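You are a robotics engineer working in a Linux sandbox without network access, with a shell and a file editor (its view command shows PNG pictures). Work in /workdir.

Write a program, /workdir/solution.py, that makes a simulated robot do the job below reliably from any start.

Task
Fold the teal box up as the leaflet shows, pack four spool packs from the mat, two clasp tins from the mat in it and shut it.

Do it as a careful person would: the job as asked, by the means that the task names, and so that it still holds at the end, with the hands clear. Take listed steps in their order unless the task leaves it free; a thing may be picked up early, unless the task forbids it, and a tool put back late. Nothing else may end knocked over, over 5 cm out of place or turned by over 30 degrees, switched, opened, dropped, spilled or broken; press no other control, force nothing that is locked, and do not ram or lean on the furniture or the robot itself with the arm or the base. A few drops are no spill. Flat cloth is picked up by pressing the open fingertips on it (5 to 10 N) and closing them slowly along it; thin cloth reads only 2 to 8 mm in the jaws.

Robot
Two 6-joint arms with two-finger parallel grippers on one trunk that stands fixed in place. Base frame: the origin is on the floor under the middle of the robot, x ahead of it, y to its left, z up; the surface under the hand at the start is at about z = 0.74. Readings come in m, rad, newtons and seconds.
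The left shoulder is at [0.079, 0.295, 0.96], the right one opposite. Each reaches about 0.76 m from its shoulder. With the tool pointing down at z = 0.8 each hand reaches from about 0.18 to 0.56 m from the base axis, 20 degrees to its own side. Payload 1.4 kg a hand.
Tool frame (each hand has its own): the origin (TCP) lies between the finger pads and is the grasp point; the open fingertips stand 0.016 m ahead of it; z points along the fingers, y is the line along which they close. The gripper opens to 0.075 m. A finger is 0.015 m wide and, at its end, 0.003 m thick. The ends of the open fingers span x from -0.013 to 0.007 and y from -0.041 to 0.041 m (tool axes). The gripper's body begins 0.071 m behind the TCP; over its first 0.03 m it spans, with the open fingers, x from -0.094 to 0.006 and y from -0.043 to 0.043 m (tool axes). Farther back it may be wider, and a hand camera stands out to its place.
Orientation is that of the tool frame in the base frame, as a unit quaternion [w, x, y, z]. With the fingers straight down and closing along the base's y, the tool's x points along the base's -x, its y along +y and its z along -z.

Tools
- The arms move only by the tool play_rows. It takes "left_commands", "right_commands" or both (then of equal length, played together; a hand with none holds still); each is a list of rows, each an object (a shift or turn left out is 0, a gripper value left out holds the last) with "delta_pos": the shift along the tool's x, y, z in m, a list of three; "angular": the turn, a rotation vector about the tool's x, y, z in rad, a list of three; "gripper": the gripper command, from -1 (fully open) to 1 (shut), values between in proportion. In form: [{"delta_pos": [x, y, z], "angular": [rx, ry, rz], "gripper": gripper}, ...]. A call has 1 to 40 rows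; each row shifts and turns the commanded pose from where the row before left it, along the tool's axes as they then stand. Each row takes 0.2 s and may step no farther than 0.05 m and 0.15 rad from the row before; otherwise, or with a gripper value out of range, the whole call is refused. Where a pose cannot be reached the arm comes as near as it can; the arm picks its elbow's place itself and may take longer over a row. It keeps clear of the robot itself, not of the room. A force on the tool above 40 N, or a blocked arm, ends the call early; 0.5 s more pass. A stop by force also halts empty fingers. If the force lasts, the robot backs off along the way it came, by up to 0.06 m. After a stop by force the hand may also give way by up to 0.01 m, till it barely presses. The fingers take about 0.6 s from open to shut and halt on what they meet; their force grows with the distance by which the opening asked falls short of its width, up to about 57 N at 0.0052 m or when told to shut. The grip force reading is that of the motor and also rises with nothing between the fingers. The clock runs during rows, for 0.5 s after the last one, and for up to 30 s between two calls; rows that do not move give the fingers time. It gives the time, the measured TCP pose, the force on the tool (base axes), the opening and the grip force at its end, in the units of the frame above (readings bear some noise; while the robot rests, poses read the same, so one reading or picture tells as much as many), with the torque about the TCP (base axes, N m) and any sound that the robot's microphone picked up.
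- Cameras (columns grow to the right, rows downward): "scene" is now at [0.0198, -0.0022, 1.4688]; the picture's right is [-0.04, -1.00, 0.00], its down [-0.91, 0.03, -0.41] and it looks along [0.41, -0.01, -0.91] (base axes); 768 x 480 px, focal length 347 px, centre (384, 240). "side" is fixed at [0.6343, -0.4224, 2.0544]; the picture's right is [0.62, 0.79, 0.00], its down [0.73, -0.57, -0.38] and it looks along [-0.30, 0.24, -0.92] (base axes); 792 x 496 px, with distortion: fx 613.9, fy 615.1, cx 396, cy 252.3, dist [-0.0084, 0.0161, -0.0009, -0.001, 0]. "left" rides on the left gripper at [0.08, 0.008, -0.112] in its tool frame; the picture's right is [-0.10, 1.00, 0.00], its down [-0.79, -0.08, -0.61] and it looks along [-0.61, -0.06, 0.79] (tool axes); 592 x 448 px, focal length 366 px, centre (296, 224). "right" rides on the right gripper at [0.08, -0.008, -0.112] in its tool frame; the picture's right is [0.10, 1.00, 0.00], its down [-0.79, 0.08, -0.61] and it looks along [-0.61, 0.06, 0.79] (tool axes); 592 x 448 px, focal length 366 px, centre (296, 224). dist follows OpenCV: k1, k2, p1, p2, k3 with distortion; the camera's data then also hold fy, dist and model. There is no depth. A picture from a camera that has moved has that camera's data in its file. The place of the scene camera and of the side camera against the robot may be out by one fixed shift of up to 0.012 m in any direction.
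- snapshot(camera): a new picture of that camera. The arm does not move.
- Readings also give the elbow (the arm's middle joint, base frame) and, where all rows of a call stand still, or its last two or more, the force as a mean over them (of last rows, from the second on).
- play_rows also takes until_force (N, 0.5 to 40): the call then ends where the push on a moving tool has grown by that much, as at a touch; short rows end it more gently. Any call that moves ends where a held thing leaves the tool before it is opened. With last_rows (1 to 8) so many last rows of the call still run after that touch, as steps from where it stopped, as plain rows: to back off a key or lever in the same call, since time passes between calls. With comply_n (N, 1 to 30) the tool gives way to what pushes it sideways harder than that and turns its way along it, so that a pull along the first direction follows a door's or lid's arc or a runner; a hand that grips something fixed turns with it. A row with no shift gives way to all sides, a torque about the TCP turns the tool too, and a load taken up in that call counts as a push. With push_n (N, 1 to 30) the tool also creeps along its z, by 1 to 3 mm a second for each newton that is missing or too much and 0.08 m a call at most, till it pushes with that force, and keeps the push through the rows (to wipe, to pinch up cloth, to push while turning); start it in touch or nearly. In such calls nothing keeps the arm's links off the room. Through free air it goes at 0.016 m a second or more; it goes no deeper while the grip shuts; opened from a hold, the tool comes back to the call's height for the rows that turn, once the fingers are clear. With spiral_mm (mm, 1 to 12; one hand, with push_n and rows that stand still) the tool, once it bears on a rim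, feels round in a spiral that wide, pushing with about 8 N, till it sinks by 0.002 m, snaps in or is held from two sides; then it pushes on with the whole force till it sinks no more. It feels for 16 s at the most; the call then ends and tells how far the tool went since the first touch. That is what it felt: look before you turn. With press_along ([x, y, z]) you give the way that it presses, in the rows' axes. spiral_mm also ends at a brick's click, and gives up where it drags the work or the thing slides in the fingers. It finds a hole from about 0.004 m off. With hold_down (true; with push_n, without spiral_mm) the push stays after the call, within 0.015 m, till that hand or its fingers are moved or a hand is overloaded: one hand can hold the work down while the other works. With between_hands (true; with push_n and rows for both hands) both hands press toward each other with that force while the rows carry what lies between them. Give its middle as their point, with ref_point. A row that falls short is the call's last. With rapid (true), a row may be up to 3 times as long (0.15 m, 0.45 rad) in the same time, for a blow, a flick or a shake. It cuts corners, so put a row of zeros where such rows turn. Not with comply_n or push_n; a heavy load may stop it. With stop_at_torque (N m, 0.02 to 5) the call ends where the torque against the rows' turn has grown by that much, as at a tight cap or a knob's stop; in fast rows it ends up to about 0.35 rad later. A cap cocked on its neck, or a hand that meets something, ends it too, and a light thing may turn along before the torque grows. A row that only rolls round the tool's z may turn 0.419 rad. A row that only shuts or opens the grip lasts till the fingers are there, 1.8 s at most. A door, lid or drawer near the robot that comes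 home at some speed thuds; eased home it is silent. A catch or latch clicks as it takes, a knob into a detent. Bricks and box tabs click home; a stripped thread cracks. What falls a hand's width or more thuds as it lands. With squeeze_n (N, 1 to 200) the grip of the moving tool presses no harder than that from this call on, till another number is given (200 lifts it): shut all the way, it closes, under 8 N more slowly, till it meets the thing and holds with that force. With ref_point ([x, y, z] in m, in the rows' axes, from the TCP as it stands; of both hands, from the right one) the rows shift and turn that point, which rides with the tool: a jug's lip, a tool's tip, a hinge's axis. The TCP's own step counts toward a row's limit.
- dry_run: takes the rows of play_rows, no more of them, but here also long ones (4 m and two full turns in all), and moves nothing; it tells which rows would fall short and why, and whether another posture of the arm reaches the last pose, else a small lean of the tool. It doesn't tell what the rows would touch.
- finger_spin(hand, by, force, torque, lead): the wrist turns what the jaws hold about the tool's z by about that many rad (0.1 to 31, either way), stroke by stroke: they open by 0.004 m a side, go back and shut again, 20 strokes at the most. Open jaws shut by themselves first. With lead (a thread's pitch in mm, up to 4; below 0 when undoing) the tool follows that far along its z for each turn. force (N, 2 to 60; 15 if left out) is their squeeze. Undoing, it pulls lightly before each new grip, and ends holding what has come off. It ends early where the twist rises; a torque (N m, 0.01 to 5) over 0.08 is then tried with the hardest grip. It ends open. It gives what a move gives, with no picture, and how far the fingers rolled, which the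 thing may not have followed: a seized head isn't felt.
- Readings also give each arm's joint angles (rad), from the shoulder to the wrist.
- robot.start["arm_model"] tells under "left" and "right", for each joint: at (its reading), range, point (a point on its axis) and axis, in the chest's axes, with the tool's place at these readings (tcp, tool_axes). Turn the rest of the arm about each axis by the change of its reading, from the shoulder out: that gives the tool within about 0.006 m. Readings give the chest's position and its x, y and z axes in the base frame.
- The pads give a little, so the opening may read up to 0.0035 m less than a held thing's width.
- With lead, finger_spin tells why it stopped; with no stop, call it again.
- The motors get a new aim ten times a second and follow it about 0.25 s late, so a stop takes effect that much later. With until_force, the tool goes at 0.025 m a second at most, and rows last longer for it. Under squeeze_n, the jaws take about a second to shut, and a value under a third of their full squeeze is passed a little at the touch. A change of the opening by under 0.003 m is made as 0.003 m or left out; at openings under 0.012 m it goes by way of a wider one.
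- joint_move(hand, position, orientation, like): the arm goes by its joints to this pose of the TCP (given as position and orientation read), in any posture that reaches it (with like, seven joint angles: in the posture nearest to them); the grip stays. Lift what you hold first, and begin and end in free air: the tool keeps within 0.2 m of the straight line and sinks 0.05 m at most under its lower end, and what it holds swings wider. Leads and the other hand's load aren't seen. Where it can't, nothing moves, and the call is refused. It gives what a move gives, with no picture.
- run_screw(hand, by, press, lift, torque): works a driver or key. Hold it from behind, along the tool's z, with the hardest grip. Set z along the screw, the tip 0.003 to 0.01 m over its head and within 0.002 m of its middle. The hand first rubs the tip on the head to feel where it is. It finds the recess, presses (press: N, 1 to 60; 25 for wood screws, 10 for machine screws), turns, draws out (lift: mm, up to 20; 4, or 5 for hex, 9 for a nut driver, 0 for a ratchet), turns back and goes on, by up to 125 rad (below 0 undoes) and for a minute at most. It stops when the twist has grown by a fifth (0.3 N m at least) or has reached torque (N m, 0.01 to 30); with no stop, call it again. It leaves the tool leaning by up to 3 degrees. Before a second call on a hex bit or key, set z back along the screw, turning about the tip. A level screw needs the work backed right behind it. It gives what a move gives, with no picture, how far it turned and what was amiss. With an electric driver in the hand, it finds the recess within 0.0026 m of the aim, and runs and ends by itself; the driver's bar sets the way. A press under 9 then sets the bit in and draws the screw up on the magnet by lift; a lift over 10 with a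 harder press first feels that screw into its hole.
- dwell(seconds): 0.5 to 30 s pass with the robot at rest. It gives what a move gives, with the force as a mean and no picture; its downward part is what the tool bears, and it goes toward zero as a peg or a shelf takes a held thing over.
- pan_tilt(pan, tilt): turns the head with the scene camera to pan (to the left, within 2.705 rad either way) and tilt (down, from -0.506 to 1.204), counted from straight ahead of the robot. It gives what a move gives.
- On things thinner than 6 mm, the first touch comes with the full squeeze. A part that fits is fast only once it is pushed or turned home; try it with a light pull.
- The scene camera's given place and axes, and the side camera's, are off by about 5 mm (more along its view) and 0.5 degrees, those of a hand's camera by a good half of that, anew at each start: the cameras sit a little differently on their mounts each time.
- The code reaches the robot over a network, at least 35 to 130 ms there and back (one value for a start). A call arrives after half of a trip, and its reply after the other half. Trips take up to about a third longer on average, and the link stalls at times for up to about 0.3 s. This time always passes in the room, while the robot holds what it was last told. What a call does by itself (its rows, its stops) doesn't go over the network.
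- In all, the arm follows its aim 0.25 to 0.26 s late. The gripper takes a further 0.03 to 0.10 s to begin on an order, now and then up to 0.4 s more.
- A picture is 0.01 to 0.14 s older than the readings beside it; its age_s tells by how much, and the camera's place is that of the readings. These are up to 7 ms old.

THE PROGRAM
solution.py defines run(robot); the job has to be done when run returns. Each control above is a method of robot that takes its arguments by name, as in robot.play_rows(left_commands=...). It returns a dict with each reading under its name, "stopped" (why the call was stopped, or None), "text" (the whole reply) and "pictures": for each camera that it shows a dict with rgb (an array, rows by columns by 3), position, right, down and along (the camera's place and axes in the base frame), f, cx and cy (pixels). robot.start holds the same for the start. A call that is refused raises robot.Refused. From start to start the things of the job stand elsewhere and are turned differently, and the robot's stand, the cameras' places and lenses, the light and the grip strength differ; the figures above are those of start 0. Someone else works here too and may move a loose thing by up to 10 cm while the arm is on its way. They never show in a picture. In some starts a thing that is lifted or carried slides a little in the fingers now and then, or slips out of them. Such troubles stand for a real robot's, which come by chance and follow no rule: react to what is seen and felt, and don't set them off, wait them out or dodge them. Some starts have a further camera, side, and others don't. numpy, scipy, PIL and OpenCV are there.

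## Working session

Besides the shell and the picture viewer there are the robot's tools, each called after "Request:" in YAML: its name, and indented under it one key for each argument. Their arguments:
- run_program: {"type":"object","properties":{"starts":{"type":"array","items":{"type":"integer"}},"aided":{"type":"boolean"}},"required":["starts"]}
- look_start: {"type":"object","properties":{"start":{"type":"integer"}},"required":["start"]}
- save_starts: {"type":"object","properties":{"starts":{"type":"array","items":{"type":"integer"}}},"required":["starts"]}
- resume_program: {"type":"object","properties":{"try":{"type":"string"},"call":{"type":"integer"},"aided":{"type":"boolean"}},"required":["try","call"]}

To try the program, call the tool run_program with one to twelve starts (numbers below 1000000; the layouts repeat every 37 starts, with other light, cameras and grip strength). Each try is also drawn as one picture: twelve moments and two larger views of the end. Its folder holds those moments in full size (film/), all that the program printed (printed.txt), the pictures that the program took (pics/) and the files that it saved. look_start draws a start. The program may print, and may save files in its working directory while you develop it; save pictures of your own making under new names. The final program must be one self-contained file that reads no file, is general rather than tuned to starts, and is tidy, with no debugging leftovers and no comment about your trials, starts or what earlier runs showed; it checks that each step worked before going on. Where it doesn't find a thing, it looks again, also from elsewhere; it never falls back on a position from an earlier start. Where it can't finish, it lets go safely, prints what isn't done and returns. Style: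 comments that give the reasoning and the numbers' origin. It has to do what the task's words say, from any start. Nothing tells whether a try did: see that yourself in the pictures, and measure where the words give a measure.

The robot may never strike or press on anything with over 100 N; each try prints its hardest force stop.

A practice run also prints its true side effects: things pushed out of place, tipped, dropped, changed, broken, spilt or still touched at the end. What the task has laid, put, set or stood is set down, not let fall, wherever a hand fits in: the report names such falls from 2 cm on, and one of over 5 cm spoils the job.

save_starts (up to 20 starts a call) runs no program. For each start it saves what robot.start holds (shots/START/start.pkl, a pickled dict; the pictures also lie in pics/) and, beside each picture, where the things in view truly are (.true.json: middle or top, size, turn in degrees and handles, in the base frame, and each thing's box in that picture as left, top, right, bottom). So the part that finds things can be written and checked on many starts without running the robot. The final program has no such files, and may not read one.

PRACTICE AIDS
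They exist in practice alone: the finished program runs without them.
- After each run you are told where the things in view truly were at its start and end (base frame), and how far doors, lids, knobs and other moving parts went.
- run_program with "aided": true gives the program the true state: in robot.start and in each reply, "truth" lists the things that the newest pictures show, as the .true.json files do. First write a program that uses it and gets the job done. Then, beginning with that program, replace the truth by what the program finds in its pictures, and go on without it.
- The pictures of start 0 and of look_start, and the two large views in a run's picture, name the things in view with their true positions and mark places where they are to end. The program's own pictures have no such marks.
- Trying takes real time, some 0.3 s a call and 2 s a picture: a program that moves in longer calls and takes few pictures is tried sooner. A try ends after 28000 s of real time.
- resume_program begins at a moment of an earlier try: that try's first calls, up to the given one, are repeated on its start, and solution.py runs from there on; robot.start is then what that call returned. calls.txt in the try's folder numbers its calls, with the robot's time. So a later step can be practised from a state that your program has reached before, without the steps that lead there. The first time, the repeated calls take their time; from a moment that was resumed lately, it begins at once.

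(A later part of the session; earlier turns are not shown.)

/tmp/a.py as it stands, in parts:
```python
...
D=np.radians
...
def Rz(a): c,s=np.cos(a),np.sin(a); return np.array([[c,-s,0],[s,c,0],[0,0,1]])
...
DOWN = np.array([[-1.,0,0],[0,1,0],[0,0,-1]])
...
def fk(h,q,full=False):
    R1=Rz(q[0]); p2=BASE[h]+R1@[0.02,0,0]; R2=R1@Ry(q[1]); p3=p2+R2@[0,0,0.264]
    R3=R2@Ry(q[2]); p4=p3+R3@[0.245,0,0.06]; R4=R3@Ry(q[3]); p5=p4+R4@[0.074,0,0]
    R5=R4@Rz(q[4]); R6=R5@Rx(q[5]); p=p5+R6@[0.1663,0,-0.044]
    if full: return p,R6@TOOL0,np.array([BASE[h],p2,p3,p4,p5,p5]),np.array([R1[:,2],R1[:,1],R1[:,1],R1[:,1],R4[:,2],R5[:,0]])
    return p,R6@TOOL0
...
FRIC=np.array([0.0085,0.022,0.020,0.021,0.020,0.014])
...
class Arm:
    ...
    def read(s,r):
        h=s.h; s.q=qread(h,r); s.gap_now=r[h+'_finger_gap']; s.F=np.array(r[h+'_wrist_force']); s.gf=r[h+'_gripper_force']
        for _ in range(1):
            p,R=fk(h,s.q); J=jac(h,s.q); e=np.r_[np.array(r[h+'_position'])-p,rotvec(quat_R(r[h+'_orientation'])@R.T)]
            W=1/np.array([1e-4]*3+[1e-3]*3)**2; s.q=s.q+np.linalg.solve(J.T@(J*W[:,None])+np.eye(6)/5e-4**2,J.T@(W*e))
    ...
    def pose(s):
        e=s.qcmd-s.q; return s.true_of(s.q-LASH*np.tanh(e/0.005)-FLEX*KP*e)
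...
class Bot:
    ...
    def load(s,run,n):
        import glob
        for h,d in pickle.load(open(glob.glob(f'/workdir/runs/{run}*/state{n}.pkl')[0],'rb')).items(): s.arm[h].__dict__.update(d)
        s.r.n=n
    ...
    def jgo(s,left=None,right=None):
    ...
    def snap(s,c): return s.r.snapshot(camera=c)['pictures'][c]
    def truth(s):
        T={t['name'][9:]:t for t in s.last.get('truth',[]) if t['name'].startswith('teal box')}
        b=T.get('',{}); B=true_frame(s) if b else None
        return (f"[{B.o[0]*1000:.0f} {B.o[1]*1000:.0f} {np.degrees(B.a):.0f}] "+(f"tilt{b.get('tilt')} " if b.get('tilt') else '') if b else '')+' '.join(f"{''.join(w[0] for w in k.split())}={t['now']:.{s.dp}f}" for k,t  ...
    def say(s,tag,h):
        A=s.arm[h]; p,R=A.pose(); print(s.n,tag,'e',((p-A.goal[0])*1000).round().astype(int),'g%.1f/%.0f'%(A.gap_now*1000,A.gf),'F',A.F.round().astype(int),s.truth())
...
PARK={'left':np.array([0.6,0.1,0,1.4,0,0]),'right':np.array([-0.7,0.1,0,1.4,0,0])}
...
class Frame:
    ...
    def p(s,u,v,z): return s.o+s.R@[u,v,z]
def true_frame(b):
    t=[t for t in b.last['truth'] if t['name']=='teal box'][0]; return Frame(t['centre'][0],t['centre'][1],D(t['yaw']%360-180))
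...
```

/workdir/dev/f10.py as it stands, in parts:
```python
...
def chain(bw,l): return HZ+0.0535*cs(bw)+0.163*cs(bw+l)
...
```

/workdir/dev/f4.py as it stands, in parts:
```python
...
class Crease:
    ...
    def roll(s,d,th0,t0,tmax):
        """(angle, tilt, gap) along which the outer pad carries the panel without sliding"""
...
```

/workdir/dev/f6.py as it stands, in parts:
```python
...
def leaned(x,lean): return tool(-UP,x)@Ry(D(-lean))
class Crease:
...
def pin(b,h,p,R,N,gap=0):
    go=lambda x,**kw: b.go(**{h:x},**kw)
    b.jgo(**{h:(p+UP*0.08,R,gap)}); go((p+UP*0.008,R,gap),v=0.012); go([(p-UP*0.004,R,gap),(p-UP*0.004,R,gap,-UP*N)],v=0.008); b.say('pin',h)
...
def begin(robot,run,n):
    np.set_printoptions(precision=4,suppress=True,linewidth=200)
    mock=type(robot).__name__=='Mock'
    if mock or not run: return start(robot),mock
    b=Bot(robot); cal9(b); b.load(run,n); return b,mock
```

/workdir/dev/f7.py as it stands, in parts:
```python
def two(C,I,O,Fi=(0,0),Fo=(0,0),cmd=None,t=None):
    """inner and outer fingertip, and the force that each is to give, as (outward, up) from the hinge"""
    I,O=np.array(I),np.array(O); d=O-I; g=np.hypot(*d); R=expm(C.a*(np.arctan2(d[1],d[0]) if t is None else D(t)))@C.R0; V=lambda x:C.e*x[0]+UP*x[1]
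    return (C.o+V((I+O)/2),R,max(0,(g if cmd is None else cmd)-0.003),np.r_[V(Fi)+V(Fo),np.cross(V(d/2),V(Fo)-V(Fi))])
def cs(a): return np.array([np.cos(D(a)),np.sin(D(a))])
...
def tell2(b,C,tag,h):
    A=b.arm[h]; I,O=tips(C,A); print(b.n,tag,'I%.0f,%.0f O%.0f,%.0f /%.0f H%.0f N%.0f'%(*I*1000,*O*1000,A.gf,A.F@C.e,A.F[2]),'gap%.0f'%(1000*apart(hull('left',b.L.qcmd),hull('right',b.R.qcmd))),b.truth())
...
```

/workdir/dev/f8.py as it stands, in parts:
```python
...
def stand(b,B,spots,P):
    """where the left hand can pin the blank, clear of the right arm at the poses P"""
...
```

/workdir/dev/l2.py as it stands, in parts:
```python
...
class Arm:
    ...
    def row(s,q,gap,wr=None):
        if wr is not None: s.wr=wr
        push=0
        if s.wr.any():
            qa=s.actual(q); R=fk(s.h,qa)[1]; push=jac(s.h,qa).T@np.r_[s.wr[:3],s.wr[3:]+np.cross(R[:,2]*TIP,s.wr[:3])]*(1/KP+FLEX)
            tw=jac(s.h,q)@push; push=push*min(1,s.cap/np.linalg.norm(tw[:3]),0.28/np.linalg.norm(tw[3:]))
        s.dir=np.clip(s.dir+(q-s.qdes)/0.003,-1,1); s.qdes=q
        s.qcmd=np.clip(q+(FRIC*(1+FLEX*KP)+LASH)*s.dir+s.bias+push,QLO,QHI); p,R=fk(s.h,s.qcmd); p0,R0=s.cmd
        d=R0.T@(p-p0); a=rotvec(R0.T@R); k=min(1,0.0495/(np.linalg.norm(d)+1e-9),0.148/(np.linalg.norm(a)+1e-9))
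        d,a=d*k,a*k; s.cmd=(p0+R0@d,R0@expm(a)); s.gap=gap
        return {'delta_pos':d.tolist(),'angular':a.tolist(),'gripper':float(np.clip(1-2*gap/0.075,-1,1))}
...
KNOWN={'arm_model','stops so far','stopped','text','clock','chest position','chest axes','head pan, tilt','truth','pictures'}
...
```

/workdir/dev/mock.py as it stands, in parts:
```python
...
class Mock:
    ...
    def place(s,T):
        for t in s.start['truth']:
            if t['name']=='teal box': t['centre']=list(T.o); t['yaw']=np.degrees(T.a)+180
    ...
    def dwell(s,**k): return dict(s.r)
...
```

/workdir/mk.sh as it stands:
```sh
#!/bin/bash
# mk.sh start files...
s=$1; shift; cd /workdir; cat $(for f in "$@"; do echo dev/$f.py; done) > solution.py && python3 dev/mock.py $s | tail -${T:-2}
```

```bash
cd /workdir; cat > dev/f11.py <<'E'
def hold(c,x,lean,g,dz=0):
    """tips for a thing whose foot's middle is c"""
    R=leaned(x,lean); return (c+UP*(0.007+dz)+R[:,2]*[1,1,0]*0.007,R,g)
def pick(b,h,c,x,lean,w,up):
    go=lambda t,**kw: b.go(**{h:t},**kw); A=b.arm[h]; g=min(0.075,w+0.02)
    b.jgo(**{h:hold(c,x,lean,g,0.075)}); go(hold(c,x,lean,g,0.032)); e=A.pose()[0]-A.goal[0]; c=c-e*0.7
    go(hold(c,x,lean,g),v=0.008); b.say('down',h); go([hold(c,x,lean,0)]*4,gv=1,squeeze_n=20); b.say('shut',h); go(hold(c,x,lean,0,up),v=0.012); b.say('up',h)
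def put(b,h,c,x,lean,w,up):
    go=lambda t,**kw: b.go(**{h:t},**kw); A=b.arm[h]
    go(hold(c,x,lean,0,up),v=0.02)
    if up>0.03: go(hold(c,x,lean,0,0.034),v=0.01)
    e=A.pose()[0]-A.goal[0]; c=c-e*0.7
    go(hold(c,x,lean,0),v=0.005); b.say('put',h); g=A.gap_now+0.009; A.gap=g
    go([hold(c,x,lean,g)]*3+[hold(c,x,lean,g,0.075)],squeeze_n=200,v=0.012)
def item(b,name,near):
    T=[t for t in b.last['truth'] if t['name']==name]
    if not T: return np.array(near),0
    t=min(T,key=lambda t:np.hypot(*(np.array(t['centre'])-near)[:2])); print('   ',name,t['centre'],t['yaw'],t['tilt']); return np.r_[t['centre'][:2],t['foot_top_z'][0]],t['yaw']
E
cat > dev/e44.py <<'E'
def run(robot):
    b,mock=begin(robot,'088',334)
    if mock: b.r.r.place(Frame(0.399,-0.160,D(5)))
    B=true_frame(b); X=np.array([-1.,0,0]); S=np.array([0.33,0.0,ZT])
    for name,c,yaw,lean,w,slot in(('spool pack',(0.368,0.173),-96,10,0.058,(0.04,-0.05)),('spool pack',(0.371,0.267),-87,10,0.058,(-0.04,-0.05)),('spool pack',(0.456,0.171),-85,10,0.058,(0.04,-0.002)),('spool pack',(0.459,0.265),-93,10,0.058,(-0.04,-0.002)),('clasp tin',(0.544,0.169),-90,20,0.043,(0.04,0.046)),('clasp tin',(0.547,0.263),-90,20,0.043,(-0.04,0.046))):
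        pick(b,'left',np.r_[c,0.745],Rz(D(yaw+90))@X,lean,w,0.05); x=Rz(D(-40))@X
        put(b,'left',S,x,lean,w,0.05); b.jgo(left=([0.33,0.25,0.86],DOWN)); item(b,name,S)
        pick(b,'right',S,x,26,w,0.07); put(b,'right',B.p(*slot,0.003),B.v,26,w,0.07); c,_=item(b,name,B.p(*slot,0)); print('slot',(B.R.T@(c-B.o)*1000).round(),b.truth())
        b.jgo(right=([0.33,-0.3,0.9],DOWN))
    b.jgo(left=PARK['left'],right=PARK['right']); b.snap('scene'); b.jgo(right=PARK['right'])
E
T=5 ./mk.sh 9 k0 l2 f6 f7 f8 f9 f10 f11 e44
```

```text
72 put e [0 0 0] g0.0/0 F [0 1 0] [399 -160 5] 
    spool pack [0.368, 0.173, 0.759] -96.0 0
77 down e [0 0 0] g75.0/0 F [0 0 0] [399 -160 5] 
78 shut e [0 0 0] g0.0/0 F [0 0 0] [399 -160 5] 
79 up e [0 0 0] g0.0/0 F [0 0 0] [399 -160 5] Traceback (most recent call last):
  File "/workdir/dev/mock.py", line 29, in <module>
    m=Mock(int(sys.argv[1])); G={}; exec(compile(open('/workdir/solution.py').read().replace('+s.bias+push','+s.bias').replace('FRIC=np.array(','FRIC=0*np.array('),'solution.py','exec'),G); G['run'](m); print('calls',m.n)
                                                                                                                                                                                              ~~~~~~~~^^^
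  File "solution.py", line 539, in run
    pick(b,'right',S,x,26,w,0.07); put(b,'right',B.p(*slot,0.003),B.v,26,w,0.07); c,_=item(b,name,B.p(*slot,0)); print('slot',(B.R.T@(c-B.o)*1000).round(),b.truth())
                                   ~~~^^^^^^^^^^^^^^^^^^^^^^^^^^^^^^^^^^^^^^^^^^
  File "solution.py", line 523, in put
    go(hold(c,x,lean,0,up),v=0.02)
    ~~^^^^^^^^^^^^^^^^^^^^^^^^^^^^
  File "solution.py", line 522, in <lambda>
    go=lambda t,**kw: b.go(**{h:t},**kw); A=b.arm[h]
                      ~~~~^^^^^^^^^^^^^^
  File "solution.py", line 134, in go
    Q={h:s.line(h,t if isinstance(t,list) else [t],v,w,gv) for h,t in(('left',left),('right',right)) if t is not None}
         ~~~~~~^^^^^^^^^^^^^^^^^^^^^^^^^^^^^^^^^^^^^^^^^^^
  File "solution.py", line 129, in line
    if q is None or (q<QLO).any() or (q>QHI).any(): raise RuntimeError(f'unreachable {h} {p} {q}')
                                                    ^^^^^^^^^^^^^^^^^^^^^^^^^^^^^^^^^^^^^^^^^^^^^^
RuntimeError: unreachable right [ 0.3596 -0.1685  0.82  ] None
```

```bash
cd /workdir; python3 - <<'E'
s=open('dev/e44.py').read()
s=s.replace("x=Rz(D(-40))@X","x=X; l=27 if w<0.05 else 0").replace("pick(b,'right',S,x,26,w,0.07); put(b,'right',B.p(*slot,0.003),B.v,26,w,0.07)","pick(b,'right',S,x,l,w,0.07); put(b,'right',B.p(*slot,0.003),-B.v,l,w,0.07)").replace("S=np.array([0.33,0.0,ZT])","S=np.array([0.37,0.02,ZT])")
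open('dev/e44.py','w').write(s)
E
T=3 ./mk.sh 9 k0 l2 f6 f7 f8 f9 f10 f11 e44
```

```text
    clasp tin [0.544, 0.169, 0.756] -91.0 0
slot [173. 315.   5.] [399 -160 5] 
calls 124
```

Request:
resume_program:
  try: "088_start9"
  call: 334
  aided: true

```text
start 9: the program ran to its end; ended at 1202 s after 123 calls; force stops 0; side effects: none; picture: runs/089_start9/film.png
truly, at the start (base frame, m): teal box middle [0.397, -0.143, 0.741], turned -173.0 degrees; spool pack middle [0.456, 0.171, 0.759], turned -85.0 degrees; teal box inside top [0.397, -0.145, 0.743], turned -173.0 degrees; spool pack middle [0.368, 0.173, 0.759], turned -96.0 degrees; spool pack middle [0.371, 0.267, 0.759], turned -87.0 degrees; spool pack middle [0.459, 0.265, 0.759], turned -93.0 degrees; clasp tin middle [0.544, 0.169, 0.756], turned -91.0 degrees; clasp tin middle [0.547, 0.263, 0.756], turned -91.0 degrees; teal box right front ear middle [0.262, -0.046, 0.741], turned to -0.0 degrees (shut 90.0, open 0.0); teal box wall top middle [0.38, -0.001, 0.741], turned to -0.0 degrees (shut 90.0, open 0.0); teal box front wall middle [0.384, -0.03, 0.741], turned to -0.0 degrees (shut 90.0, open 0.0); teal box inner wall middle [0.377, 0.028, 0.741], turned to -0.0 degrees (shut 90.0, open 0.0); teal box right side middle [0.275, -0.157, 0.741], turned to 0.0 degrees (shut 90.0, open 0.0); mat middle [0.457, 0.218, 0.742], turned -91.0 degrees; teal box right back ear middle [0.288, -0.269, 0.741], turned to 0.0 degrees (shut 90.0, open 0.0); teal box left front ear middle [0.506, -0.017, 0.741], turned to -0.0 degrees (shut 90.0, open 0.0)
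truly, at the end (base frame, m): teal box middle [0.4, -0.165, 0.741], turned -175.0 degrees; spool pack middle [0.444, -0.215, 0.757], turned 4.0 degrees; teal box inside top [0.4, -0.166, 0.743], turned -175.0 degrees; spool pack middle [0.361, -0.219, 0.757], turned 3.0 degrees; spool pack middle [0.438, -0.163, 0.757], turned 5.0 degrees; spool pack middle [0.358, -0.168, 0.757], turned 4.0 degrees; clasp tin middle [0.434, -0.117, 0.754], turned 3.0 degrees; clasp tin middle [0.382, 0.078, 0.751], turned -92.0 degrees; teal box lid flap middle [0.422, -0.426, 0.886], turned to 60.6 degrees (shut 90.0, open 0.0); teal box right lid wing middle [0.325, -0.36, 0.837], turned to 92.0 degrees (shut 90.0, open 0.0); teal box lid middle [0.416, -0.361, 0.818], turned to -0.6 degrees (shut 90.0, open 0.0); teal box left lid wing middle [0.508, -0.345, 0.837], turned to 87.2 degrees (shut 90.0, open 0.0); teal box right back ear middle [0.339, -0.254, 0.769], turned to 89.5 degrees (shut 90.0, open 0.0); teal box back wall middle [0.409, -0.273, 0.757], turned to 35.0 degrees (shut 90.0, open 0.0); mat middle [0.457, 0.218, 0.742], turned -91.0 degrees; teal box right side middle [0.303, -0.173, 0.768], turned to 88.8 degrees (shut 90.0, open 0.0)
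truly, parts that move: teal box right front ear turns from 90 (shut) to 0 (open) degrees: -0 at the start, -0 to -0 on the way, -0 at the end; teal box wall top turns from 90 (shut) to 0 (open) degrees: -0 at the start, -0 to 81.9 on the way, 81.9 at the end; teal box front wall turns from 90 (shut) to 0 (open) degrees: -0 at the start, -0 to 89.5 on the way, 89.5 at the end; teal box inner wall turns from 90 (shut) to 0 (open) degrees: -0 at the start, -0 to 97.3 on the way, 97.3 at the end; teal box right side turns from 90 (shut) to 0 (open) degrees: 0 at the start, 0 to 88.9 on the way, 88.8 at the end; teal box right back ear turns from 90 (shut) to 0 (open) degrees: 0 at the start, 0 to 89.5 on the way, 89.5 at the end; teal box left front ear turns from 90 (shut) to 0 (open) degrees: -0 at the start, -0 to -0 on the way, -0 at the end; teal box lid flap turns from 90 (shut) to 0 (open) degrees: 18.7 at the start, 18.7 to 111.5 on the way, 60.6 at the end
lw=92 wt=82
    spool pack [0.371, 0.023, 0.754] -90.0 0
407 down e [ 1 -1 -2] g75.0/0 F [1 1 2] [400 -165 5] fw=90 iw=97 lbe=89 ls=90 rbe=90 rs=89 wt=82
408 shut e [ 0 -2 -5] g57.2/16 F [-1  0  5] [400 -165 5] fw=90 iw=97 lbe=89 ls=90 rbe=90 rs=89 wt=82
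409 up e [-2 -5 -8] g57.2/16 F [ 0  2 -4] [400 -165 5] fw=90 iw=97 lbe=89 ls=90 rbe=90 rs=89 wt=82
412 put e [-1 -3 -2] g57.2/16 F [ 1 -1  2] [400 -165 5] bw=35 fw=90 iw=97 lbe=89 ls=90 rbe=90 rs=89 wt=82
    spool pack [0.358, -0.168, 0.757] 4.0 0
slot [-42.  -4.   3.] [400 -165 5] bw=35 fw=90 iw=97 lbe=89 ls=90 rbe=90 rs=89 wt=82
417 down e [-2 -2  0] g63.1/0 F [-2  0  3] [400 -165 5] bw=35 llw=87 lf=61 rbe=90 rlw=92 rs=89
418 shut e [ 0 -2  0] g41.4/16 F [-1  0  5] [400 -165 5] bw=35 llw=87 lf=61 rbe=90 rlw=92 rs=89
419 up e [ -4  -1 -11] g41.4/16 F [ 0  0 -4] [400 -165 5] bw=35 llw=87 lf=61 rbe=90 rlw=92 rs=89
422 put e [-2  2  1] g41.4/16 F [-1 -1  5] [400 -165 5] bw=35 fw=90 iw=97 lf=61 rbe=90 rlw=92 wt=82
    clasp tin [0.369, 0.022, 0.751] -92.0 0
427 down e [-3 -4 -3] g63.1/0 F [-2 -1  3] [400 -165 5] fw=90 iw=97 lbe=89 ls=90 rbe=90 rs=89 wt=82
428 shut e [-1 -3 -3] g41.4/16 F [-3 -1  5] [400 -165 5] fw=90 iw=97 lbe=89 ls=90 rbe=90 rs=89 wt=82
429 up e [-1 -4 -7] g41.4/16 F [ 0 -1 -5] [400 -165 5] fw=90 iw=97 lbe=89 ls=90 rbe=90 rs=89 wt=82
432 put e [-3 -1 -3] g41.4/16 F [0 0 3] [400 -165 5] bw=35 fw=90 iw=97 lbe=89 ls=90 rbe=90 rs=89 wt=82
    clasp tin [0.434, -0.117, 0.754] 3.0 0
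slot [39. 40.  3.] [400 -165 5] bw=35 fw=90 iw=97 lbe=89 ls=90 rbe=90 rs=89 wt=82
437 down e [-1  2 -1] g63.4/0 F [ 0 -1  3] [400 -165 5] bw=35 llw=87 lf=61 rbe=90 rlw=92 rs=89
438 shut e [-1  2 -1] g41.4/16 F [-1 -1  6] [400 -165 5] bw=35 llw=87 lf=61 rbe=90 rlw=92 rs=89
439 up e [ -5   3 -12] g41.4/16 F [ 2  0 -4] [400 -165 5] bw=35 llw=87 lf=61 rbe=90 rlw=92 rs=89
442 put e [-1  2 -1] g41.4/16 F [-2  1  5] [400 -165 5] bw=35 fw=90 iw=97 lf=61 rbe=90 rlw=92 wt=82
    clasp tin [0.369, 0.024, 0.751] -92.0 0
447 down e [ 0 -3 -1] g63.4/0 F [0 2 4] [400 -165 5] fw=90 iw=97 lbe=89 ls=90 rbe=90 rs=89 wt=82
448 shut e [ 0 -4 -2] g0.0/40 F [0 1 4] [400 -165 5] fw=90 iw=97 lbe=89 ls=90 rbe=90 rs=89 wt=82
449 up e [ 1 -4 -6] g0.0/40 F [-1  0 -4] [400 -165 5] fw=90 iw=97 lbe=89 ls=90 rbe=90 rs=89 wt=82
452 put e [-4  0 -3] g0.0/41 F [2 1 4] [400 -165 5] bw=35 fw=90 iw=97 lbe=89 ls=90 rbe=90 rs=89 wt=82
    clasp tin [0.434, -0.117, 0.754] 3.0 0
slot [39. 40.  3.] [400 -165 5] bw=35 fw=90 iw=97 lbe=89 ls=90 rbe=90 rs=89 wt=82
```

```bash
cd /workdir; cat > dev/f12.py <<'E'
def sweep(b,B,a0,lean=22):
    h='right'; K=Crease(B.p(-0.01,-0.0865,0),-B.v,-B.u,0.0443,lean); go=lambda x,**kw: b.go(right=x,**kw)
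    def at(a,off=0,f=1):
        bw=min(90,a-max(0,a-50)*0.2); el=np.interp(a,(35,90,150),(65,72,85)); m=max(a,el); s=np.interp(a,(95,150),(0.022,0.07))
        O=chain(bw,a-bw)-s*cs(m)+(0.004+off)*cs(m-90); t=el-90; return two(K,O-cs(t)*0.0015,O+cs(t)*0.0015,Fo=f*cs(a+90))
    W=[at(a,f=1.5) for a in np.linspace(a0,100,14)]
    p,R=stand(b,B,[(u,0) for u in(-0.04,0.04)],W[::4]+W[-1:]); p=p+UP*0.029; pin(b,'left',p,R,9)
    b.jgo(right=at(a0+8,0.09,0)); go([at(a0,0.03,0),at(a0,0,0)]); tell2(b,K,'behind',h)
    for k in(0,7): go(W[k:k+7]); tell2(b,K,'sweep',h)
    p,R=b.L.goal[:2]; b.go(left=[(p,R),(p+UP*0.035+B.v*0.02,R),(p+UP*0.07+B.v*0.15,R)],v=0.02); tell2(b,K,'left off',h)
    for a in(125,155): go([at(x,f=2) for x in np.linspace(a-25,a,6)]); tell2(b,K,'down%d'%a,h)
    return K
def shut(b,B,K,u=0,lean=10):
    h='left'; C=Crease(B.p(u,0.0865,0),B.v,-B.u,0.06,lean); go=lambda x,**kw: b.go(left=x,**kw); LH=np.array([-0.173,0.055])
    def at(al,ph,fi=1,fo=0,off=0,r=0.028):
        c=LH+0.163*cs(al); I=c-0.016*cs(al)+(0.002+off)*cs(al+90); O=c+r*cs(al-ph)+(0.002+off)*cs(al-ph+90); return two(C,I,O,fi*cs(al-90),fo*cs(al-ph-90))
    b.jgo(left=at(25,64,0,0,0.012)[:0]+(at(25,64,0,0,0.012)[0]+UP*0.04+B.v*0.02,)+at(25,64,0,0,0.012)[1:3]); go([at(25,64,0,0,0.012),at(23,66,1,0)],v=0.008); tell2(b,C,'take',h)
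    back=lambda O,t=-15,f=0:two(K,np.array(O)-cs(t)*0.0015,np.array(O)+cs(t)*0.0015,Fo=(-f,0))
    p,R=b.R.goal[:2]; b.go(right=[(p+UP*0.025-B.v*0.02,R),back((0.03,0.09)),back((0.02,0.035)),back((0.006,0.035))]); tell2(b,K,'backstop','right'); B=true_frame(b)
    for al,ph,fo in((22,85,2),(21,100,4),(19,114,6),(15,112,6),(11,104,5)):
        b.go(left=at(al,ph,2,fo,r=0.028 if al>12 else 0.023),right=back((0.005,0.035),f=fo*0.7),v=0.006,gv=0.005); tell2(b,C,'tuck%d,%d'%(al,ph),h)
    I=LH+0.147*cs(11)+[0,0.002]
    for al,f in((11,2),(6,3),(2,4),(0,6),(0,9)):
        I=LH+0.147*cs(al)+[0,0.002]; t=np.interp(al,(2,11),(-12,-25)); b.go(left=two(C,I,I+0.06*cs(t),(0,-f)),right=back((0.005,0.035),f=4),v=0.006,gv=0.008); tell2(b,C,'press%d'%al,h)
    b.go(left=[b.L.goal[:2]+(0.06,b.L.wr)]*15)
    b.go(left=two(C,I+[0,0.07],I+[0,0.07]+0.06*cs(t)),right=[back((0.03,0.035)),back((0.04,0.12))]); tell2(b,C,'off',h)
E
cat > dev/e45.py <<'E'
def run(robot):
    b,mock=begin(robot,'089',457)
    if mock: b.r.r.place(Frame(0.4,-0.165,D(5)))
    B=true_frame(b); X=np.array([-1.,0,0])
    pick(b,'right',np.array([0.382,0.078,0.74]),Rz(D(45))@X,27,0.043,0.07); put(b,'right',B.p(-0.04,0.048,0.003),-B.v,27,0.043,0.07); b.jgo(right=([0.36,-0.3,0.97],leaned(X,20),0))
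    B=true_frame(b); K=sweep(b,B,35); shut(b,true_frame(b),K)
    b.jgo(left=PARK['left'],right=PARK['right']); b.snap('scene'); b.jgo(right=PARK['right']); print(b.truth()); b.last=b.r.dwell(seconds=20); print(b.truth())
E
T=25 ./mk.sh 9 k0 l2 f6 f7 f8 f9 f10 f11 f12 e45; tail -2 runs/089_start9/calls.txt
```

```text
12 put e [0 0 0] g0.0/0 F [0 0 0] [400 -165 5] 
stand 0.057 (-0.04, 0, 40, 0)
17 pin e [-1 -1  0] g0.0/0 F [0 1 0] [400 -165 5] 
19 behind I169,105 O172,104 /0 H0 N0 gap235 [400 -165 5] 
20 sweep I88,175 O90,174 /0 H0 N0 gap157 [400 -165 5] 
21 sweep I-22,191 O-19,190 /0 H0 N0 gap66 [400 -165 5] 
22 left off I-22,191 O-19,190 /0 H0 N0 gap203 [400 -165 5] 
23 down125 I-65,151 O-62,151 /0 H0 N0 gap149 [400 -165 5] 
24 down155 I-85,98 O-82,98 /0 H0 N0 gap111 [400 -165 5] 
26 take I-38,115 O-1,101 /0 H1 N0 gap17 [400 -165 5] 
27 backstop I4,36 O7,35 /0 H0 N0 gap147 [400 -165 5] 
28 tuck22,85 I-37,112 O-7,92 /0 H1 N0 gap161 [400 -165 5] 
29 tuck21,100 I-36,110 O-13,87 /0 H1 N0 gap159 [400 -165 5] 
30 tuck19,114 I-34,105 O-19,80 /0 H1 N0 gap156 [400 -165 5] 
31 tuck15,112 I-31,95 O-16,69 /0 H1 N0 gap155 [400 -165 5] 
32 tuck11,104 I-30,85 O-13,63 /0 H1 N0 gap155 [400 -165 5] 
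33 press11 I-29,85 O25,59 /0 H1 N0 gap172 [400 -165 5] 
34 press6 I-27,72 O30,54 /0 H1 N0 gap158 [400 -165 5] 
35 press2 I-27,62 O32,49 /0 H1 N0 gap139 [400 -165 5] 
36 press0 I-27,57 O32,44 /0 H1 N0 gap137 [400 -165 5] 
37 press0 I-27,57 O32,44 /0 H1 N0 gap137 [400 -165 5] 
39 off I-27,127 O32,115 /0 H1 N0 gap166 [400 -165 5] 
[400 -165 5] 
[400 -165 5] 
calls 39
456 1201.0 s snapshot
457 1202.2 s play_rows
```

```bash
cd /workdir; sed -i 's/(65,72,85)/(65,68,58)/' dev/f12.py; T=25 ./mk.sh 9 k0 l2 f6 f7 f8 f9 f10 f11 f12 e45 | sed -n 8,12p
```

```text
23 down125 I-65,152 O-62,151 /0 H0 N0 gap174 [400 -165 5] 
24 down155 I-85,99 O-82,97 /0 H0 N0 gap155 [400 -165 5] 
26 take I-38,115 O-1,101 /0 H1 N0 gap70 [400 -165 5] 
27 backstop I4,36 O7,35 /0 H0 N0 gap147 [400 -165 5] 
28 tuck22,85 I-37,112 O-7,92 /0 H1 N0 gap161 [400 -165 5] 
```

Request:
resume_program:
  try: "089_start9"
  call: 457
  aided: true

```text
start 9: the program crashed; ended at 1235 s after 10 calls; force stops 0; side effects: order tin1 on the floor; order tin1 was dropped, not set down; picture: runs/090_start9/film.png
truly, at the start (base frame, m): teal box middle [0.397, -0.143, 0.741], turned -173.0 degrees; spool pack middle [0.456, 0.171, 0.759], turned -85.0 degrees; teal box inside top [0.397, -0.145, 0.743], turned -173.0 degrees; spool pack middle [0.368, 0.173, 0.759], turned -96.0 degrees; spool pack middle [0.371, 0.267, 0.759], turned -87.0 degrees; spool pack middle [0.459, 0.265, 0.759], turned -93.0 degrees; clasp tin middle [0.544, 0.169, 0.756], turned -91.0 degrees; clasp tin middle [0.547, 0.263, 0.756], turned -91.0 degrees; teal box right front ear middle [0.262, -0.046, 0.741], turned to -0.0 degrees (shut 90.0, open 0.0); teal box wall top middle [0.38, -0.001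, 0.741], turned to -0.0 degrees (shut 90.0, open 0.0); teal box front wall middle [0.384, -0.03, 0.741], turned to -0.0 degrees (shut 90.0, open 0.0); teal box inner wall middle [0.377, 0.028, 0.741], turned to -0.0 degrees (shut 90.0, open 0.0); teal box right side middle [0.275, -0.157, 0.741], turned to 0.0 degrees (shut 90.0, open 0.0); mat middle [0.457, 0.218, 0.742], turned -91.0 degrees; teal box right back ear middle [0.288, -0.269, 0.741], turned to 0.0 degrees (shut 90.0, open 0.0); teal box left front ear middle [0.506, -0.017, 0.741], turned to -0.0 degrees (shut 90.0, open 0.0)
truly, at the end (base frame, m): teal box middle [0.419, -0.357, 0.741], turned -169.0 degrees; spool pack middle [0.469, -0.394, 0.757], turned 10.0 degrees; teal box inside top [0.42, -0.359, 0.743], turned -169.0 degrees; spool pack middle [0.388, -0.402, 0.757], turned 8.0 degrees; spool pack middle [0.4, -0.102, 0.754], turned -20.0 degrees; spool pack middle [0.283, -0.186, 0.754], turned -175.0 degrees; clasp tin middle [0.442, -0.109, 0.761], turned 68.0 degrees; clasp tin middle [-0.217, -0.308, 0.021], turned -106.0 degrees; teal box wall top middle [0.403, -0.275, 0.795], turned to 83.5 degrees (shut 90.0, open 0.0); teal box inner wall middle [0.404, -0.279, 0.769], turned to 95.6 degrees (shut 90.0, open 0.0); teal box front wall middle [0.403, -0.272, 0.768], turned to 89.5 degrees (shut 90.0, open 0.0); teal box right side middle [0.324, -0.376, 0.768], turned to 88.9 degrees (shut 90.0, open 0.0); teal box right back ear middle [0.369, -0.452, 0.769], turned to 88.9 degrees (shut 90.0, open 0.0); teal box left side middle [0.514, -0.338, 0.768], turned to 89.7 degrees (shut 90.0, open 0.0); teal box left back ear middle [0.502, -0.426, 0.768], turned to 88.6 degrees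 (shut 90.0, open 0.0); teal box back wall middle [0.44, -0.464, 0.756], turned to 33.3 degrees (shut 90.0, open 0.0)
truly, parts that move: teal box right front ear turns from 90 (shut) to 0 (open) degrees: -0 at the start, -0 to -0 on the way, -0 at the end; teal box wall top turns from 90 (shut) to 0 (open) degrees: -0 at the start, -0 to 83.5 on the way, 83.5 at the end; teal box front wall turns from 90 (shut) to 0 (open) degrees: -0 at the start, -0 to 89.5 on the way, 89.5 at the end; teal box inner wall turns from 90 (shut) to 0 (open) degrees: -0 at the start, -0 to 97.3 on the way, 95.6 at the end; teal box right side turns from 90 (shut) to 0 (open) degrees: 0 at the start, 0 to 88.9 on the way, 88.9 at the end; teal box right back ear turns from 90 (shut) to 0 (open) degrees: 0 at the start, 0 to 89.5 on the way, 88.9 at the end; teal box left front ear turns from 90 (shut) to 0 (open) degrees: -0 at the start, -0 to -0 on the way, -0 at the end; teal box lid flap turns from 90 (shut) to 0 (open) degrees: 60.6 at the start, 60.6 to 60.6 on the way, 60.6 at the end
   ! 458  [('heard', 'thud, thud, thud')]
460 down e [ -9   1 -26] g63.6/0 F [-8 -7  4] [403 -287 4] fw=90 iw=97 lbe=89 ls=90 rs=89 wt=82
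461 shut e [ -5   3 -26] g0.0/41 F [-8 -7  4] [403 -287 4] fw=90 iw=97 lbe=89 ls=90 rs=89 wt=82
462 up e [-10  -4 -39] g0.0/41 F [-1  0 -4] [403 -287 4] fw=90 iw=97 lbe=89 ls=90 rs=89 wt=82
465 put e [-13   8 -23] g0.0/41 F [-8  2  4] [417 -355 12] bw=33 fw=90 iw=96 lbe=89 ls=90 rbe=89 rlw=92 rs=89 wt=84
Traceback (most recent call last):
  File "solution.py", line 563, in run
    B=true_frame(b); K=sweep(b,B,35); shut(b,true_frame(b),K)
                       ~~~~~^^^^^^^^
  File "solution.py", line 538, in sweep
    p,R=stand(b,B,[(u,0) for u in(-0.04,0.04)],W[::4]+W[-1:]); p=p+UP*0.029; pin(b,'left',p,R,9)
        ~~~~~^^^^^^^^^^^^^^^^^^^^^^^^^^^^^^^^^^^^^^^^^^^^^^^^
  File "solution.py", line 349, in stand
    H=[hull('right',b.R.solve(*p[:2])) for p in P]; best=None
       ~~~~^^^^^^^^^^^^^^^^^^^^^^^^^^^
  File "solution.py", line 175, in hull
    p,R,J,A=fk(h,q,True); T=lambda *v:p+R@v
            ~~^^^^^^^^^^
  File "solution.py", line 15, in fk
    R1=Rz(q[0]); p2=BASE[h]+R1@[0.02,0,0]; R2=R1@Ry(q[1]); p3=p2+R2@[0,0,0.264]
          ~^^^
TypeError: 'NoneType' object is not subscriptable
```

```bash
cd /workdir; cat dev/k0.py dev/l2.py > /tmp/a.py; cat >> /tmp/a.py <<'E'
np.set_printoptions(precision=3,suppress=True,linewidth=200)
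for r,n in (('089',453),('089',455),('089',457),('090',458),('090',459),('090',460),('090',462)):
    d=pickle.load(open(f'/workdir/runs/{r}_start9/state{n}.pkl','rb'))['right']
    print(n,d['q'],d['qcmd']-d['q'],d['cmd'][0],fk('right',d['qcmd'])[0],fk('right',d['q'])[0])
E
python3 /tmp/a.py; tail -12 runs/090_start9/calls.txt | head -5
```

```text
453 [ 0.408  0.408  0.352  0.764  0.45  -1.157] [-0.01  -0.02  -0.038  0.036  0.013 -0.018] [ 0.364 -0.131  0.85 ] [ 0.364 -0.131  0.85 ] [ 0.355 -0.133  0.835]
455 [-0.709  0.082  0.024  1.397  0.004 -0.005] [-0.003 -0.004 -0.045  0.026  0.016 -0.011] [ 0.264 -0.472  1.026] [ 0.264 -0.472  1.026] [ 0.261 -0.471  1.014]
457 [-0.709  0.082  0.022  1.398  0.004 -0.005] [-0.003 -0.005 -0.044  0.026  0.016 -0.011] [ 0.264 -0.472  1.026] [ 0.264 -0.472  1.026] [ 0.261 -0.472  1.015]
458 [ 0.85   0.817 -0.166  0.583 -0.028  0.117] [-0.009 -0.03  -0.045  0.023 -0.023 -0.01 ] [0.393 0.067 0.824] [0.393 0.067 0.824] [0.378 0.062 0.799]
459 [ 0.852  0.895 -0.116  0.469 -0.029  0.12 ] [-0.01  -0.04   0.012  0.007 -0.022 -0.013] [0.382 0.055 0.769] [0.382 0.055 0.769] [0.374 0.059 0.754]
460 [ 0.814  0.921 -0.147  0.457 -0.01   0.098] [-0.017 -0.029 -0.028  0.007  0.015 -0.04 ] [0.407 0.06  0.771] [0.407 0.06  0.771] [0.392 0.055 0.75 ]
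462 [ 0.809  0.825 -0.229  0.663 -0.003  0.087] [-0.011 -0.082 -0.056  0.062  0.008 -0.029] [0.403 0.056 0.86 ] [0.403 0.056 0.86 ] [0.391 0.051 0.809]
456 1202.0 s snapshot
457 1203.2 s play_rows
458 1209.6 s play_rows
459 1211.0 s play_rows
460 1212.2 s play_rows
```

View /workdir/runs/090_start9/film.png

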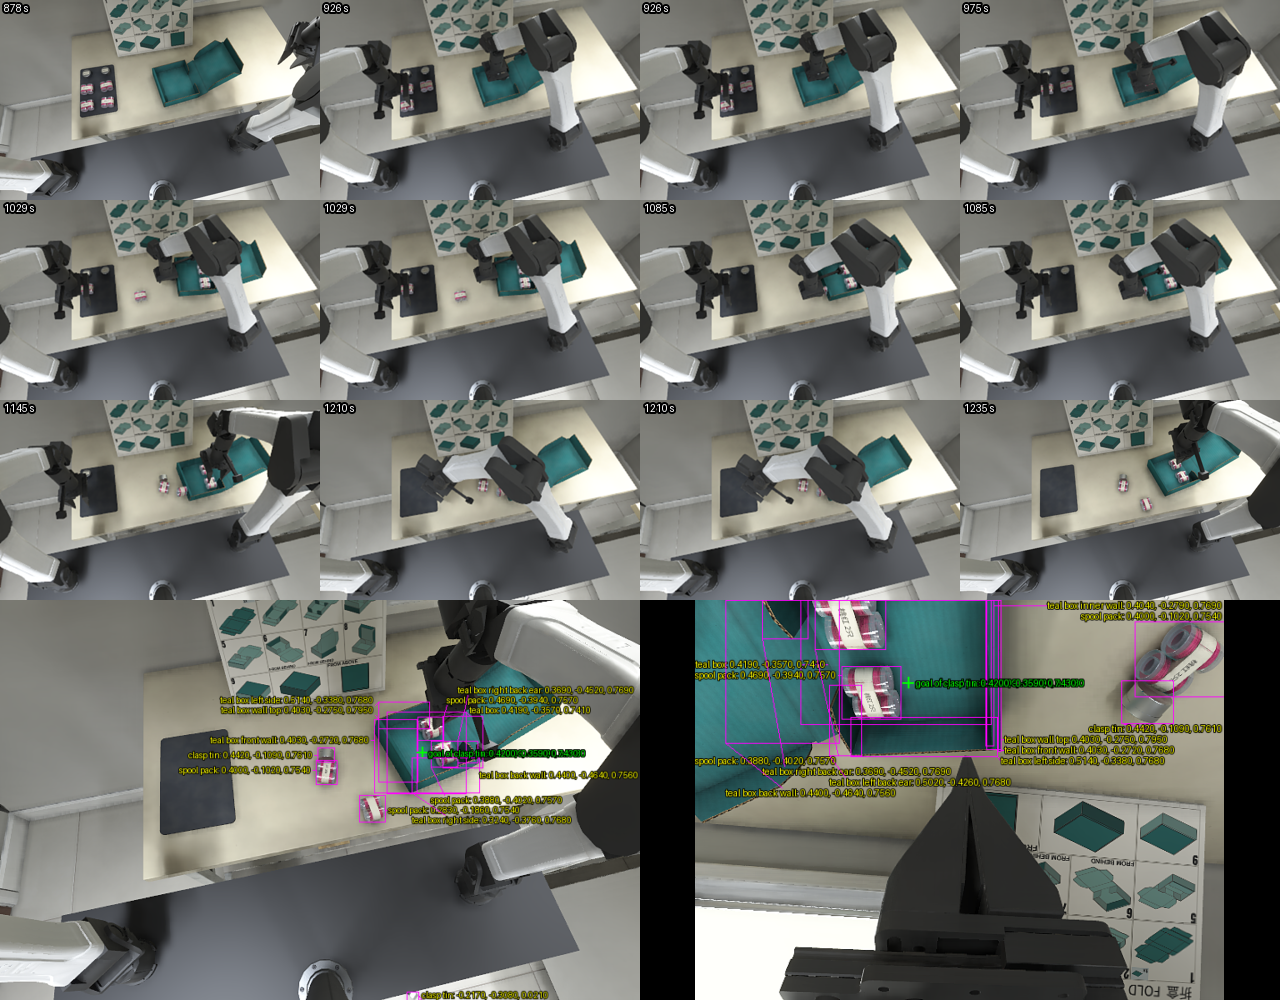

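```bash
cd /workdir; grep -h '!' runs/08[3-9]*/printed.txt | cut -c1-200; cat dev/k0.py dev/l2.py > /tmp/a.py; cat >> /tmp/a.py <<'E'
np.set_printoptions(precision=3,suppress=True,linewidth=200)
import glob
for r,ns in (('088',(318,326,330,332,334)),('089',range(335,456,5))):
  for n in ns:
    f=glob.glob(f'/workdir/runs/{r}_start9/state{n}.pkl')
    if not f: continue
    S=pickle.load(open(f[0],'rb')); print(n,*[((d['qcmd']-d['q']-FRIC*d['dir'])*1000).round().astype(int) for d in S.values()])
E
python3 /tmp/a.py
```

```text
   ! 291 stopped in row 3 (left hand): the held thing left the tool; the commanded pose is now the measured one
   ! 291 stopped in row 4 (left hand): the held thing left the tool; the commanded pose i [('stopped in row 4', 'the held thing left the tool; the commanded pose is now the measured one')]
   ! 293 stopped in row 4 (left hand): the held thing left the tool; the commanded pose i [('stopped in row 4', 'the held thing left the tool; the commanded pose is now the measured one')]
   ! 299  [('heard', 'click, click')]
   ! 319 stopped in row 3 (right hand): the force on the tool passed its limit at 40 N (t [('stopped in row 3', 'the force on the tool passed its limit at 40 N (the readings are from after the stop); 
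318 [ -5   0 -14  -5   4  -1] [  5   3   2 -11   0   1]
326 [  7  93  23 105  -5  -4] [ 0 -4 -8  0  7 13]
330 [  7  92  23 110 -10  -4] [-3  4 -6  5  3  1]
332 [-3 -5 -4 -6  4 -3] [  0  10  -2  -5  -4 -11]
334 [-3 -5 -4 -6  4 -3] [  0   8   0  -6  -4 -11]
335 [ 3 -6  3 -6 -2  1] [  1   8   2  -6  -4 -11]
340 [-2 -1  7 -7 -4 -5] [  2   7   5  -7  -4 -12]
345 [-1 -5 -9 -7  6 -2] [-11   3  -5  10   2  -1]
350 [ -3  -3 -12  -8   6  -2] [  1 -18   0   2  11  -8]
355 [ 2 -4 -3  1 -5  1] [ 1 -5 -4 -6 13 -2]
360 [-1 -3  4 -4 -2 -1] [ 2 -4 -8 -7 14 -3]
365 [  1 -11  -3  -8   5  -2] [ -3  12 -22   5   8   3]
370 [-1 -8 -7 -8  6 -4] [  2 -10  -1   3  11  -7]
375 [ 1 -5  3  8 -4  0] [ 1 -1 -6 -1 16 -7]
380 [ 6 -6 11 -9 -2 -1] [ 1  1 -2 -2 16 -7]
385 [  1  -6 -12  -5   4   3] [-9  0 -1 -6  9 -1]
390 [ -1  -3 -14  -6   4   2] [  0 -11 -18  15  13 -12]
395 [ 1  1 -3  4 -8  1] [  2   0 -11  -3  18  -5]
400 [  8  -9  13 -11  -4   2] [  4   2 -14  -4  18  -5]
405 [  2  -4 -10  -7   4   3] [-8  1 -1 -2 11  1]
410 [  1  -1 -14  -8   4   3] [  0 -10 -15  12  14 -14]
415 [ 5  0  1  0 -7  5] [  4   3 -11   2  18  -5]
420 [  8 -17 -10  -2  -3   3] [ 6  5 -7  1 16 -7]
425 [  1  -6 -14  -1   5  -3] [-9 -2 -2  3  0 -5]
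430 [ -2  -4 -17  -1   5  -5] [ -2   3 -13   8  -1 -15]
435 [ 1  4 -6  6 -5  2] [  1   4 -20   0   2  -7]
440 [  8 -10   3  -5  -3   6] [  2   6 -23   0   2  -6]
445 [  4  -8 -11  -1   5   8] [-10   5 -11   7   1  -6]
450 [  2  -6 -14  -3   6   7] [  1  -5 -10  12  -5 -15]
455 [  8  12 -21   8   0   3] [  6  18 -25   5  -2   3]
```

```bash
cd /workdir
cat > dev/e45.py <<'E'
def sync(b,h):
    A=b.arm[h]; p,R=A.cmd; res=lambda:((A.qcmd-A.q-FRIC*A.dir)*1000).round(); r0=res(); t0=b.last['clock']
    if type(b.r.r).__name__=='Mock': return
    b.last=r=b.r.joint_move(hand=h,position=p.tolist(),orientation=np.roll(Rot.from_matrix(R).as_quat(),1).tolist())
    for X in b.arm.values(): X.read(r)
    print('sync',h,r0,res(),'%.1f s'%(r['clock']-t0),[(k,v) for k,v in r.items() if k not in KNOWN and not k.startswith(('left_','right_'))])
def run(robot):
    b,mock=begin(robot,'089',457)
    if mock: b.r.r.place(Frame(0.4,-0.165,D(5)))
    B=true_frame(b); X=np.array([-1.,0,0]); sync(b,'left'); sync(b,'right')
    b.jgo(right=([0.33,-0.05,0.98],leaned(X,20)))
    pick(b,'right',np.array([0.382,0.078,0.74]),Rz(D(45))@X,27,0.043,0.07); put(b,'right',B.p(-0.04,0.048,0.003),-B.v,27,0.043,0.07); b.jgo(right=([0.36,-0.2,0.98],leaned(X,20),0)); sync(b,'right'); b.jgo(right=([0.38,-0.48,0.98],leaned(X,20),0))
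    B=true_frame(b); K=sweep(b,B,35); shut(b,true_frame(b),K)
    b.jgo(left=PARK['left'],right=PARK['right']); b.snap('scene'); b.jgo(right=PARK['right']); print(b.truth()); b.last=b.r.dwell(seconds=20); print(b.truth())
E
sed -i 's/d,a=d\*k,a\*k;/d,a=(d*k).round(4),(a*k).round(4);/' dev/l2.py; T=2 ./mk.sh 9 k0 l2 f6 f7 f8 f9 f10 f11 f12 e45
```

```text
[400 -165 5] 
calls 41
```

Request:
resume_program:
  try: "089_start9"
  call: 457
  aided: true

```text
start 9: the program crashed; ended at 1243 s after 15 calls; force stops 0; side effects: order tin1 was dropped, not set down; clasp tin was let fall 23 cm into its place; picture: runs/091_start9/film.png
truly, at the start (base frame, m): teal box middle [0.397, -0.143, 0.741], turned -173.0 degrees; spool pack middle [0.456, 0.171, 0.759], turned -85.0 degrees; teal box inside top [0.397, -0.145, 0.743], turned -173.0 degrees; spool pack middle [0.368, 0.173, 0.759], turned -96.0 degrees; spool pack middle [0.371, 0.267, 0.759], turned -87.0 degrees; spool pack middle [0.459, 0.265, 0.759], turned -93.0 degrees; clasp tin middle [0.544, 0.169, 0.756], turned -91.0 degrees; clasp tin middle [0.547, 0.263, 0.756], turned -91.0 degrees; teal box right front ear middle [0.262, -0.046, 0.741], turned to -0.0 degrees (shut 90.0, open 0.0); teal box wall top middle [0.38, -0.001, 0.741], turned to -0.0 degrees (shut 90.0, open 0.0); teal box front wall middle [0.384, -0.03, 0.741], turned to -0.0 degrees (shut 90.0, open 0.0); teal box inner wall middle [0.377, 0.028, 0.741], turned to -0.0 degrees (shut 90.0, open 0.0); teal box right side middle [0.275, -0.157, 0.741], turned to 0.0 degrees (shut 90.0, open 0.0); mat middle [0.457, 0.218, 0.742], turned -91.0 degrees; teal box right back ear middle [0.288, -0.269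, 0.741], turned to 0.0 degrees (shut 90.0, open 0.0); teal box left front ear middle [0.506, -0.017, 0.741], turned to -0.0 degrees (shut 90.0, open 0.0)
truly, at the end (base frame, m): teal box middle [0.403, -0.287, 0.741], turned -176.0 degrees; spool pack middle [0.448, -0.334, 0.757], turned 3.0 degrees; teal box inside top [0.403, -0.288, 0.743], turned -176.0 degrees; spool pack middle [0.367, -0.333, 0.757], turned 2.0 degrees; spool pack middle [0.4, -0.102, 0.754], turned -20.0 degrees; spool pack middle [0.345, -0.18, 0.769], turned 4.0 degrees; clasp tin middle [0.442, -0.109, 0.761], turned 68.0 degrees; clasp tin middle [0.308, -0.051, 0.751], turned -93.0 degrees; teal box lid flap middle [0.422, -0.552, 0.881], turned to 60.6 degrees (shut 90.0, open 0.0); teal box right lid wing middle [0.325, -0.484, 0.834], turned to 92.0 degrees (shut 90.0, open 0.0); teal box lid middle [0.417, -0.485, 0.815], turned to -1.0 degrees (shut 90.0, open 0.0); teal box left lid wing middle [0.509, -0.471, 0.834], turned to 87.2 degrees (shut 90.0, open 0.0); teal box right back ear middle [0.341, -0.375, 0.769], turned to 89.2 degrees (shut 90.0, open 0.0); teal box back wall middle [0.41, -0.395, 0.756], turned to 33.7 degrees (shut 90.0, open 0.0); teal box left back ear middle [0.476, -0.365, 0.768], turned to 89.0 degrees (shut 90.0, open 0.0); teal box right side middle [0.306, -0.293, 0.768], turned to 88.8 degrees (shut 90.0, open 0.0)
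truly, parts that move: teal box right front ear turns from 90 (shut) to 0 (open) degrees: -0 at the start, -0 to -0 on the way, -0 at the end; teal box wall top turns from 90 (shut) to 0 (open) degrees: -0 at the start, -0 to 82 on the way, 82 at the end; teal box front wall turns from 90 (shut) to 0 (open) degrees: -0 at the start, -0 to 89.5 on the way, 89.5 at the end; teal box inner wall turns from 90 (shut) to 0 (open) degrees: -0 at the start, -0 to 97.2 on the way, 97.2 at the end; teal box right side turns from 90 (shut) to 0 (open) degrees: 0 at the start, 0 to 88.8 on the way, 88.8 at the end; teal box right back ear turns from 90 (shut) to 0 (open) degrees: 0 at the start, 0 to 89.2 on the way, 89.2 at the end; teal box left front ear turns from 90 (shut) to 0 (open) degrees: -0 at the start, -0 to -0 on the way, -0 at the end; teal box right lid wing turns from 90 (shut) to 0 (open) degrees: 92 at the start, 92 to 92 on the way, 92 at the end
sync left [  8.  12. -21.   8.   0.   3.] [-1. 18. -5.  1.  2.  5.] 0.8 s []
sync right [-15.  27. -98.  48.  39. -24.] [ 2. 27. -1.  6.  5. -2.] 0.9 s []
   ! 461  [('heard', 'thud')]
463 down e [-5  1  1] g63.6/0 F [0 1 3] [403 -287 4] fw=90 iw=97 lbe=89 ls=90 rs=89 wt=82
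464 shut e [-5  0 -2] g0.0/41 F [1 2 3] [403 -287 4] fw=90 iw=97 lbe=89 ls=90 rs=89 wt=82
465 up e [-4 -1 -5] g0.0/41 F [-2 -1 -4] [403 -287 4] fw=90 iw=97 ls=90 rs=89 wt=82
468 put e [-2 -2 -1] g0.0/41 F [ 1 -2  3] [403 -287 4] bw=34 fw=90 iw=97 lbe=89 ls=90 rbe=89 rs=89 wt=82
sync right [-2.  4. -6. -1.  1.  6.] [-2.  4. -3. -4.  3.  1.] 0.8 s []
Traceback (most recent call last):
  File "solution.py", line 570, in run
    B=true_frame(b); K=sweep(b,B,35); shut(b,true_frame(b),K)
                       ~~~~~^^^^^^^^
  File "solution.py", line 538, in sweep
    p,R=stand(b,B,[(u,0) for u in(-0.04,0.04)],W[::4]+W[-1:]); p=p+UP*0.029; pin(b,'left',p,R,9)
        ~~~~~^^^^^^^^^^^^^^^^^^^^^^^^^^^^^^^^^^^^^^^^^^^^^^^^
  File "solution.py", line 358, in stand
    print('stand',best[0],best[3]); return best[1],best[2]
                  ~~~~^^^
TypeError: 'NoneType' object is not subscriptable
```

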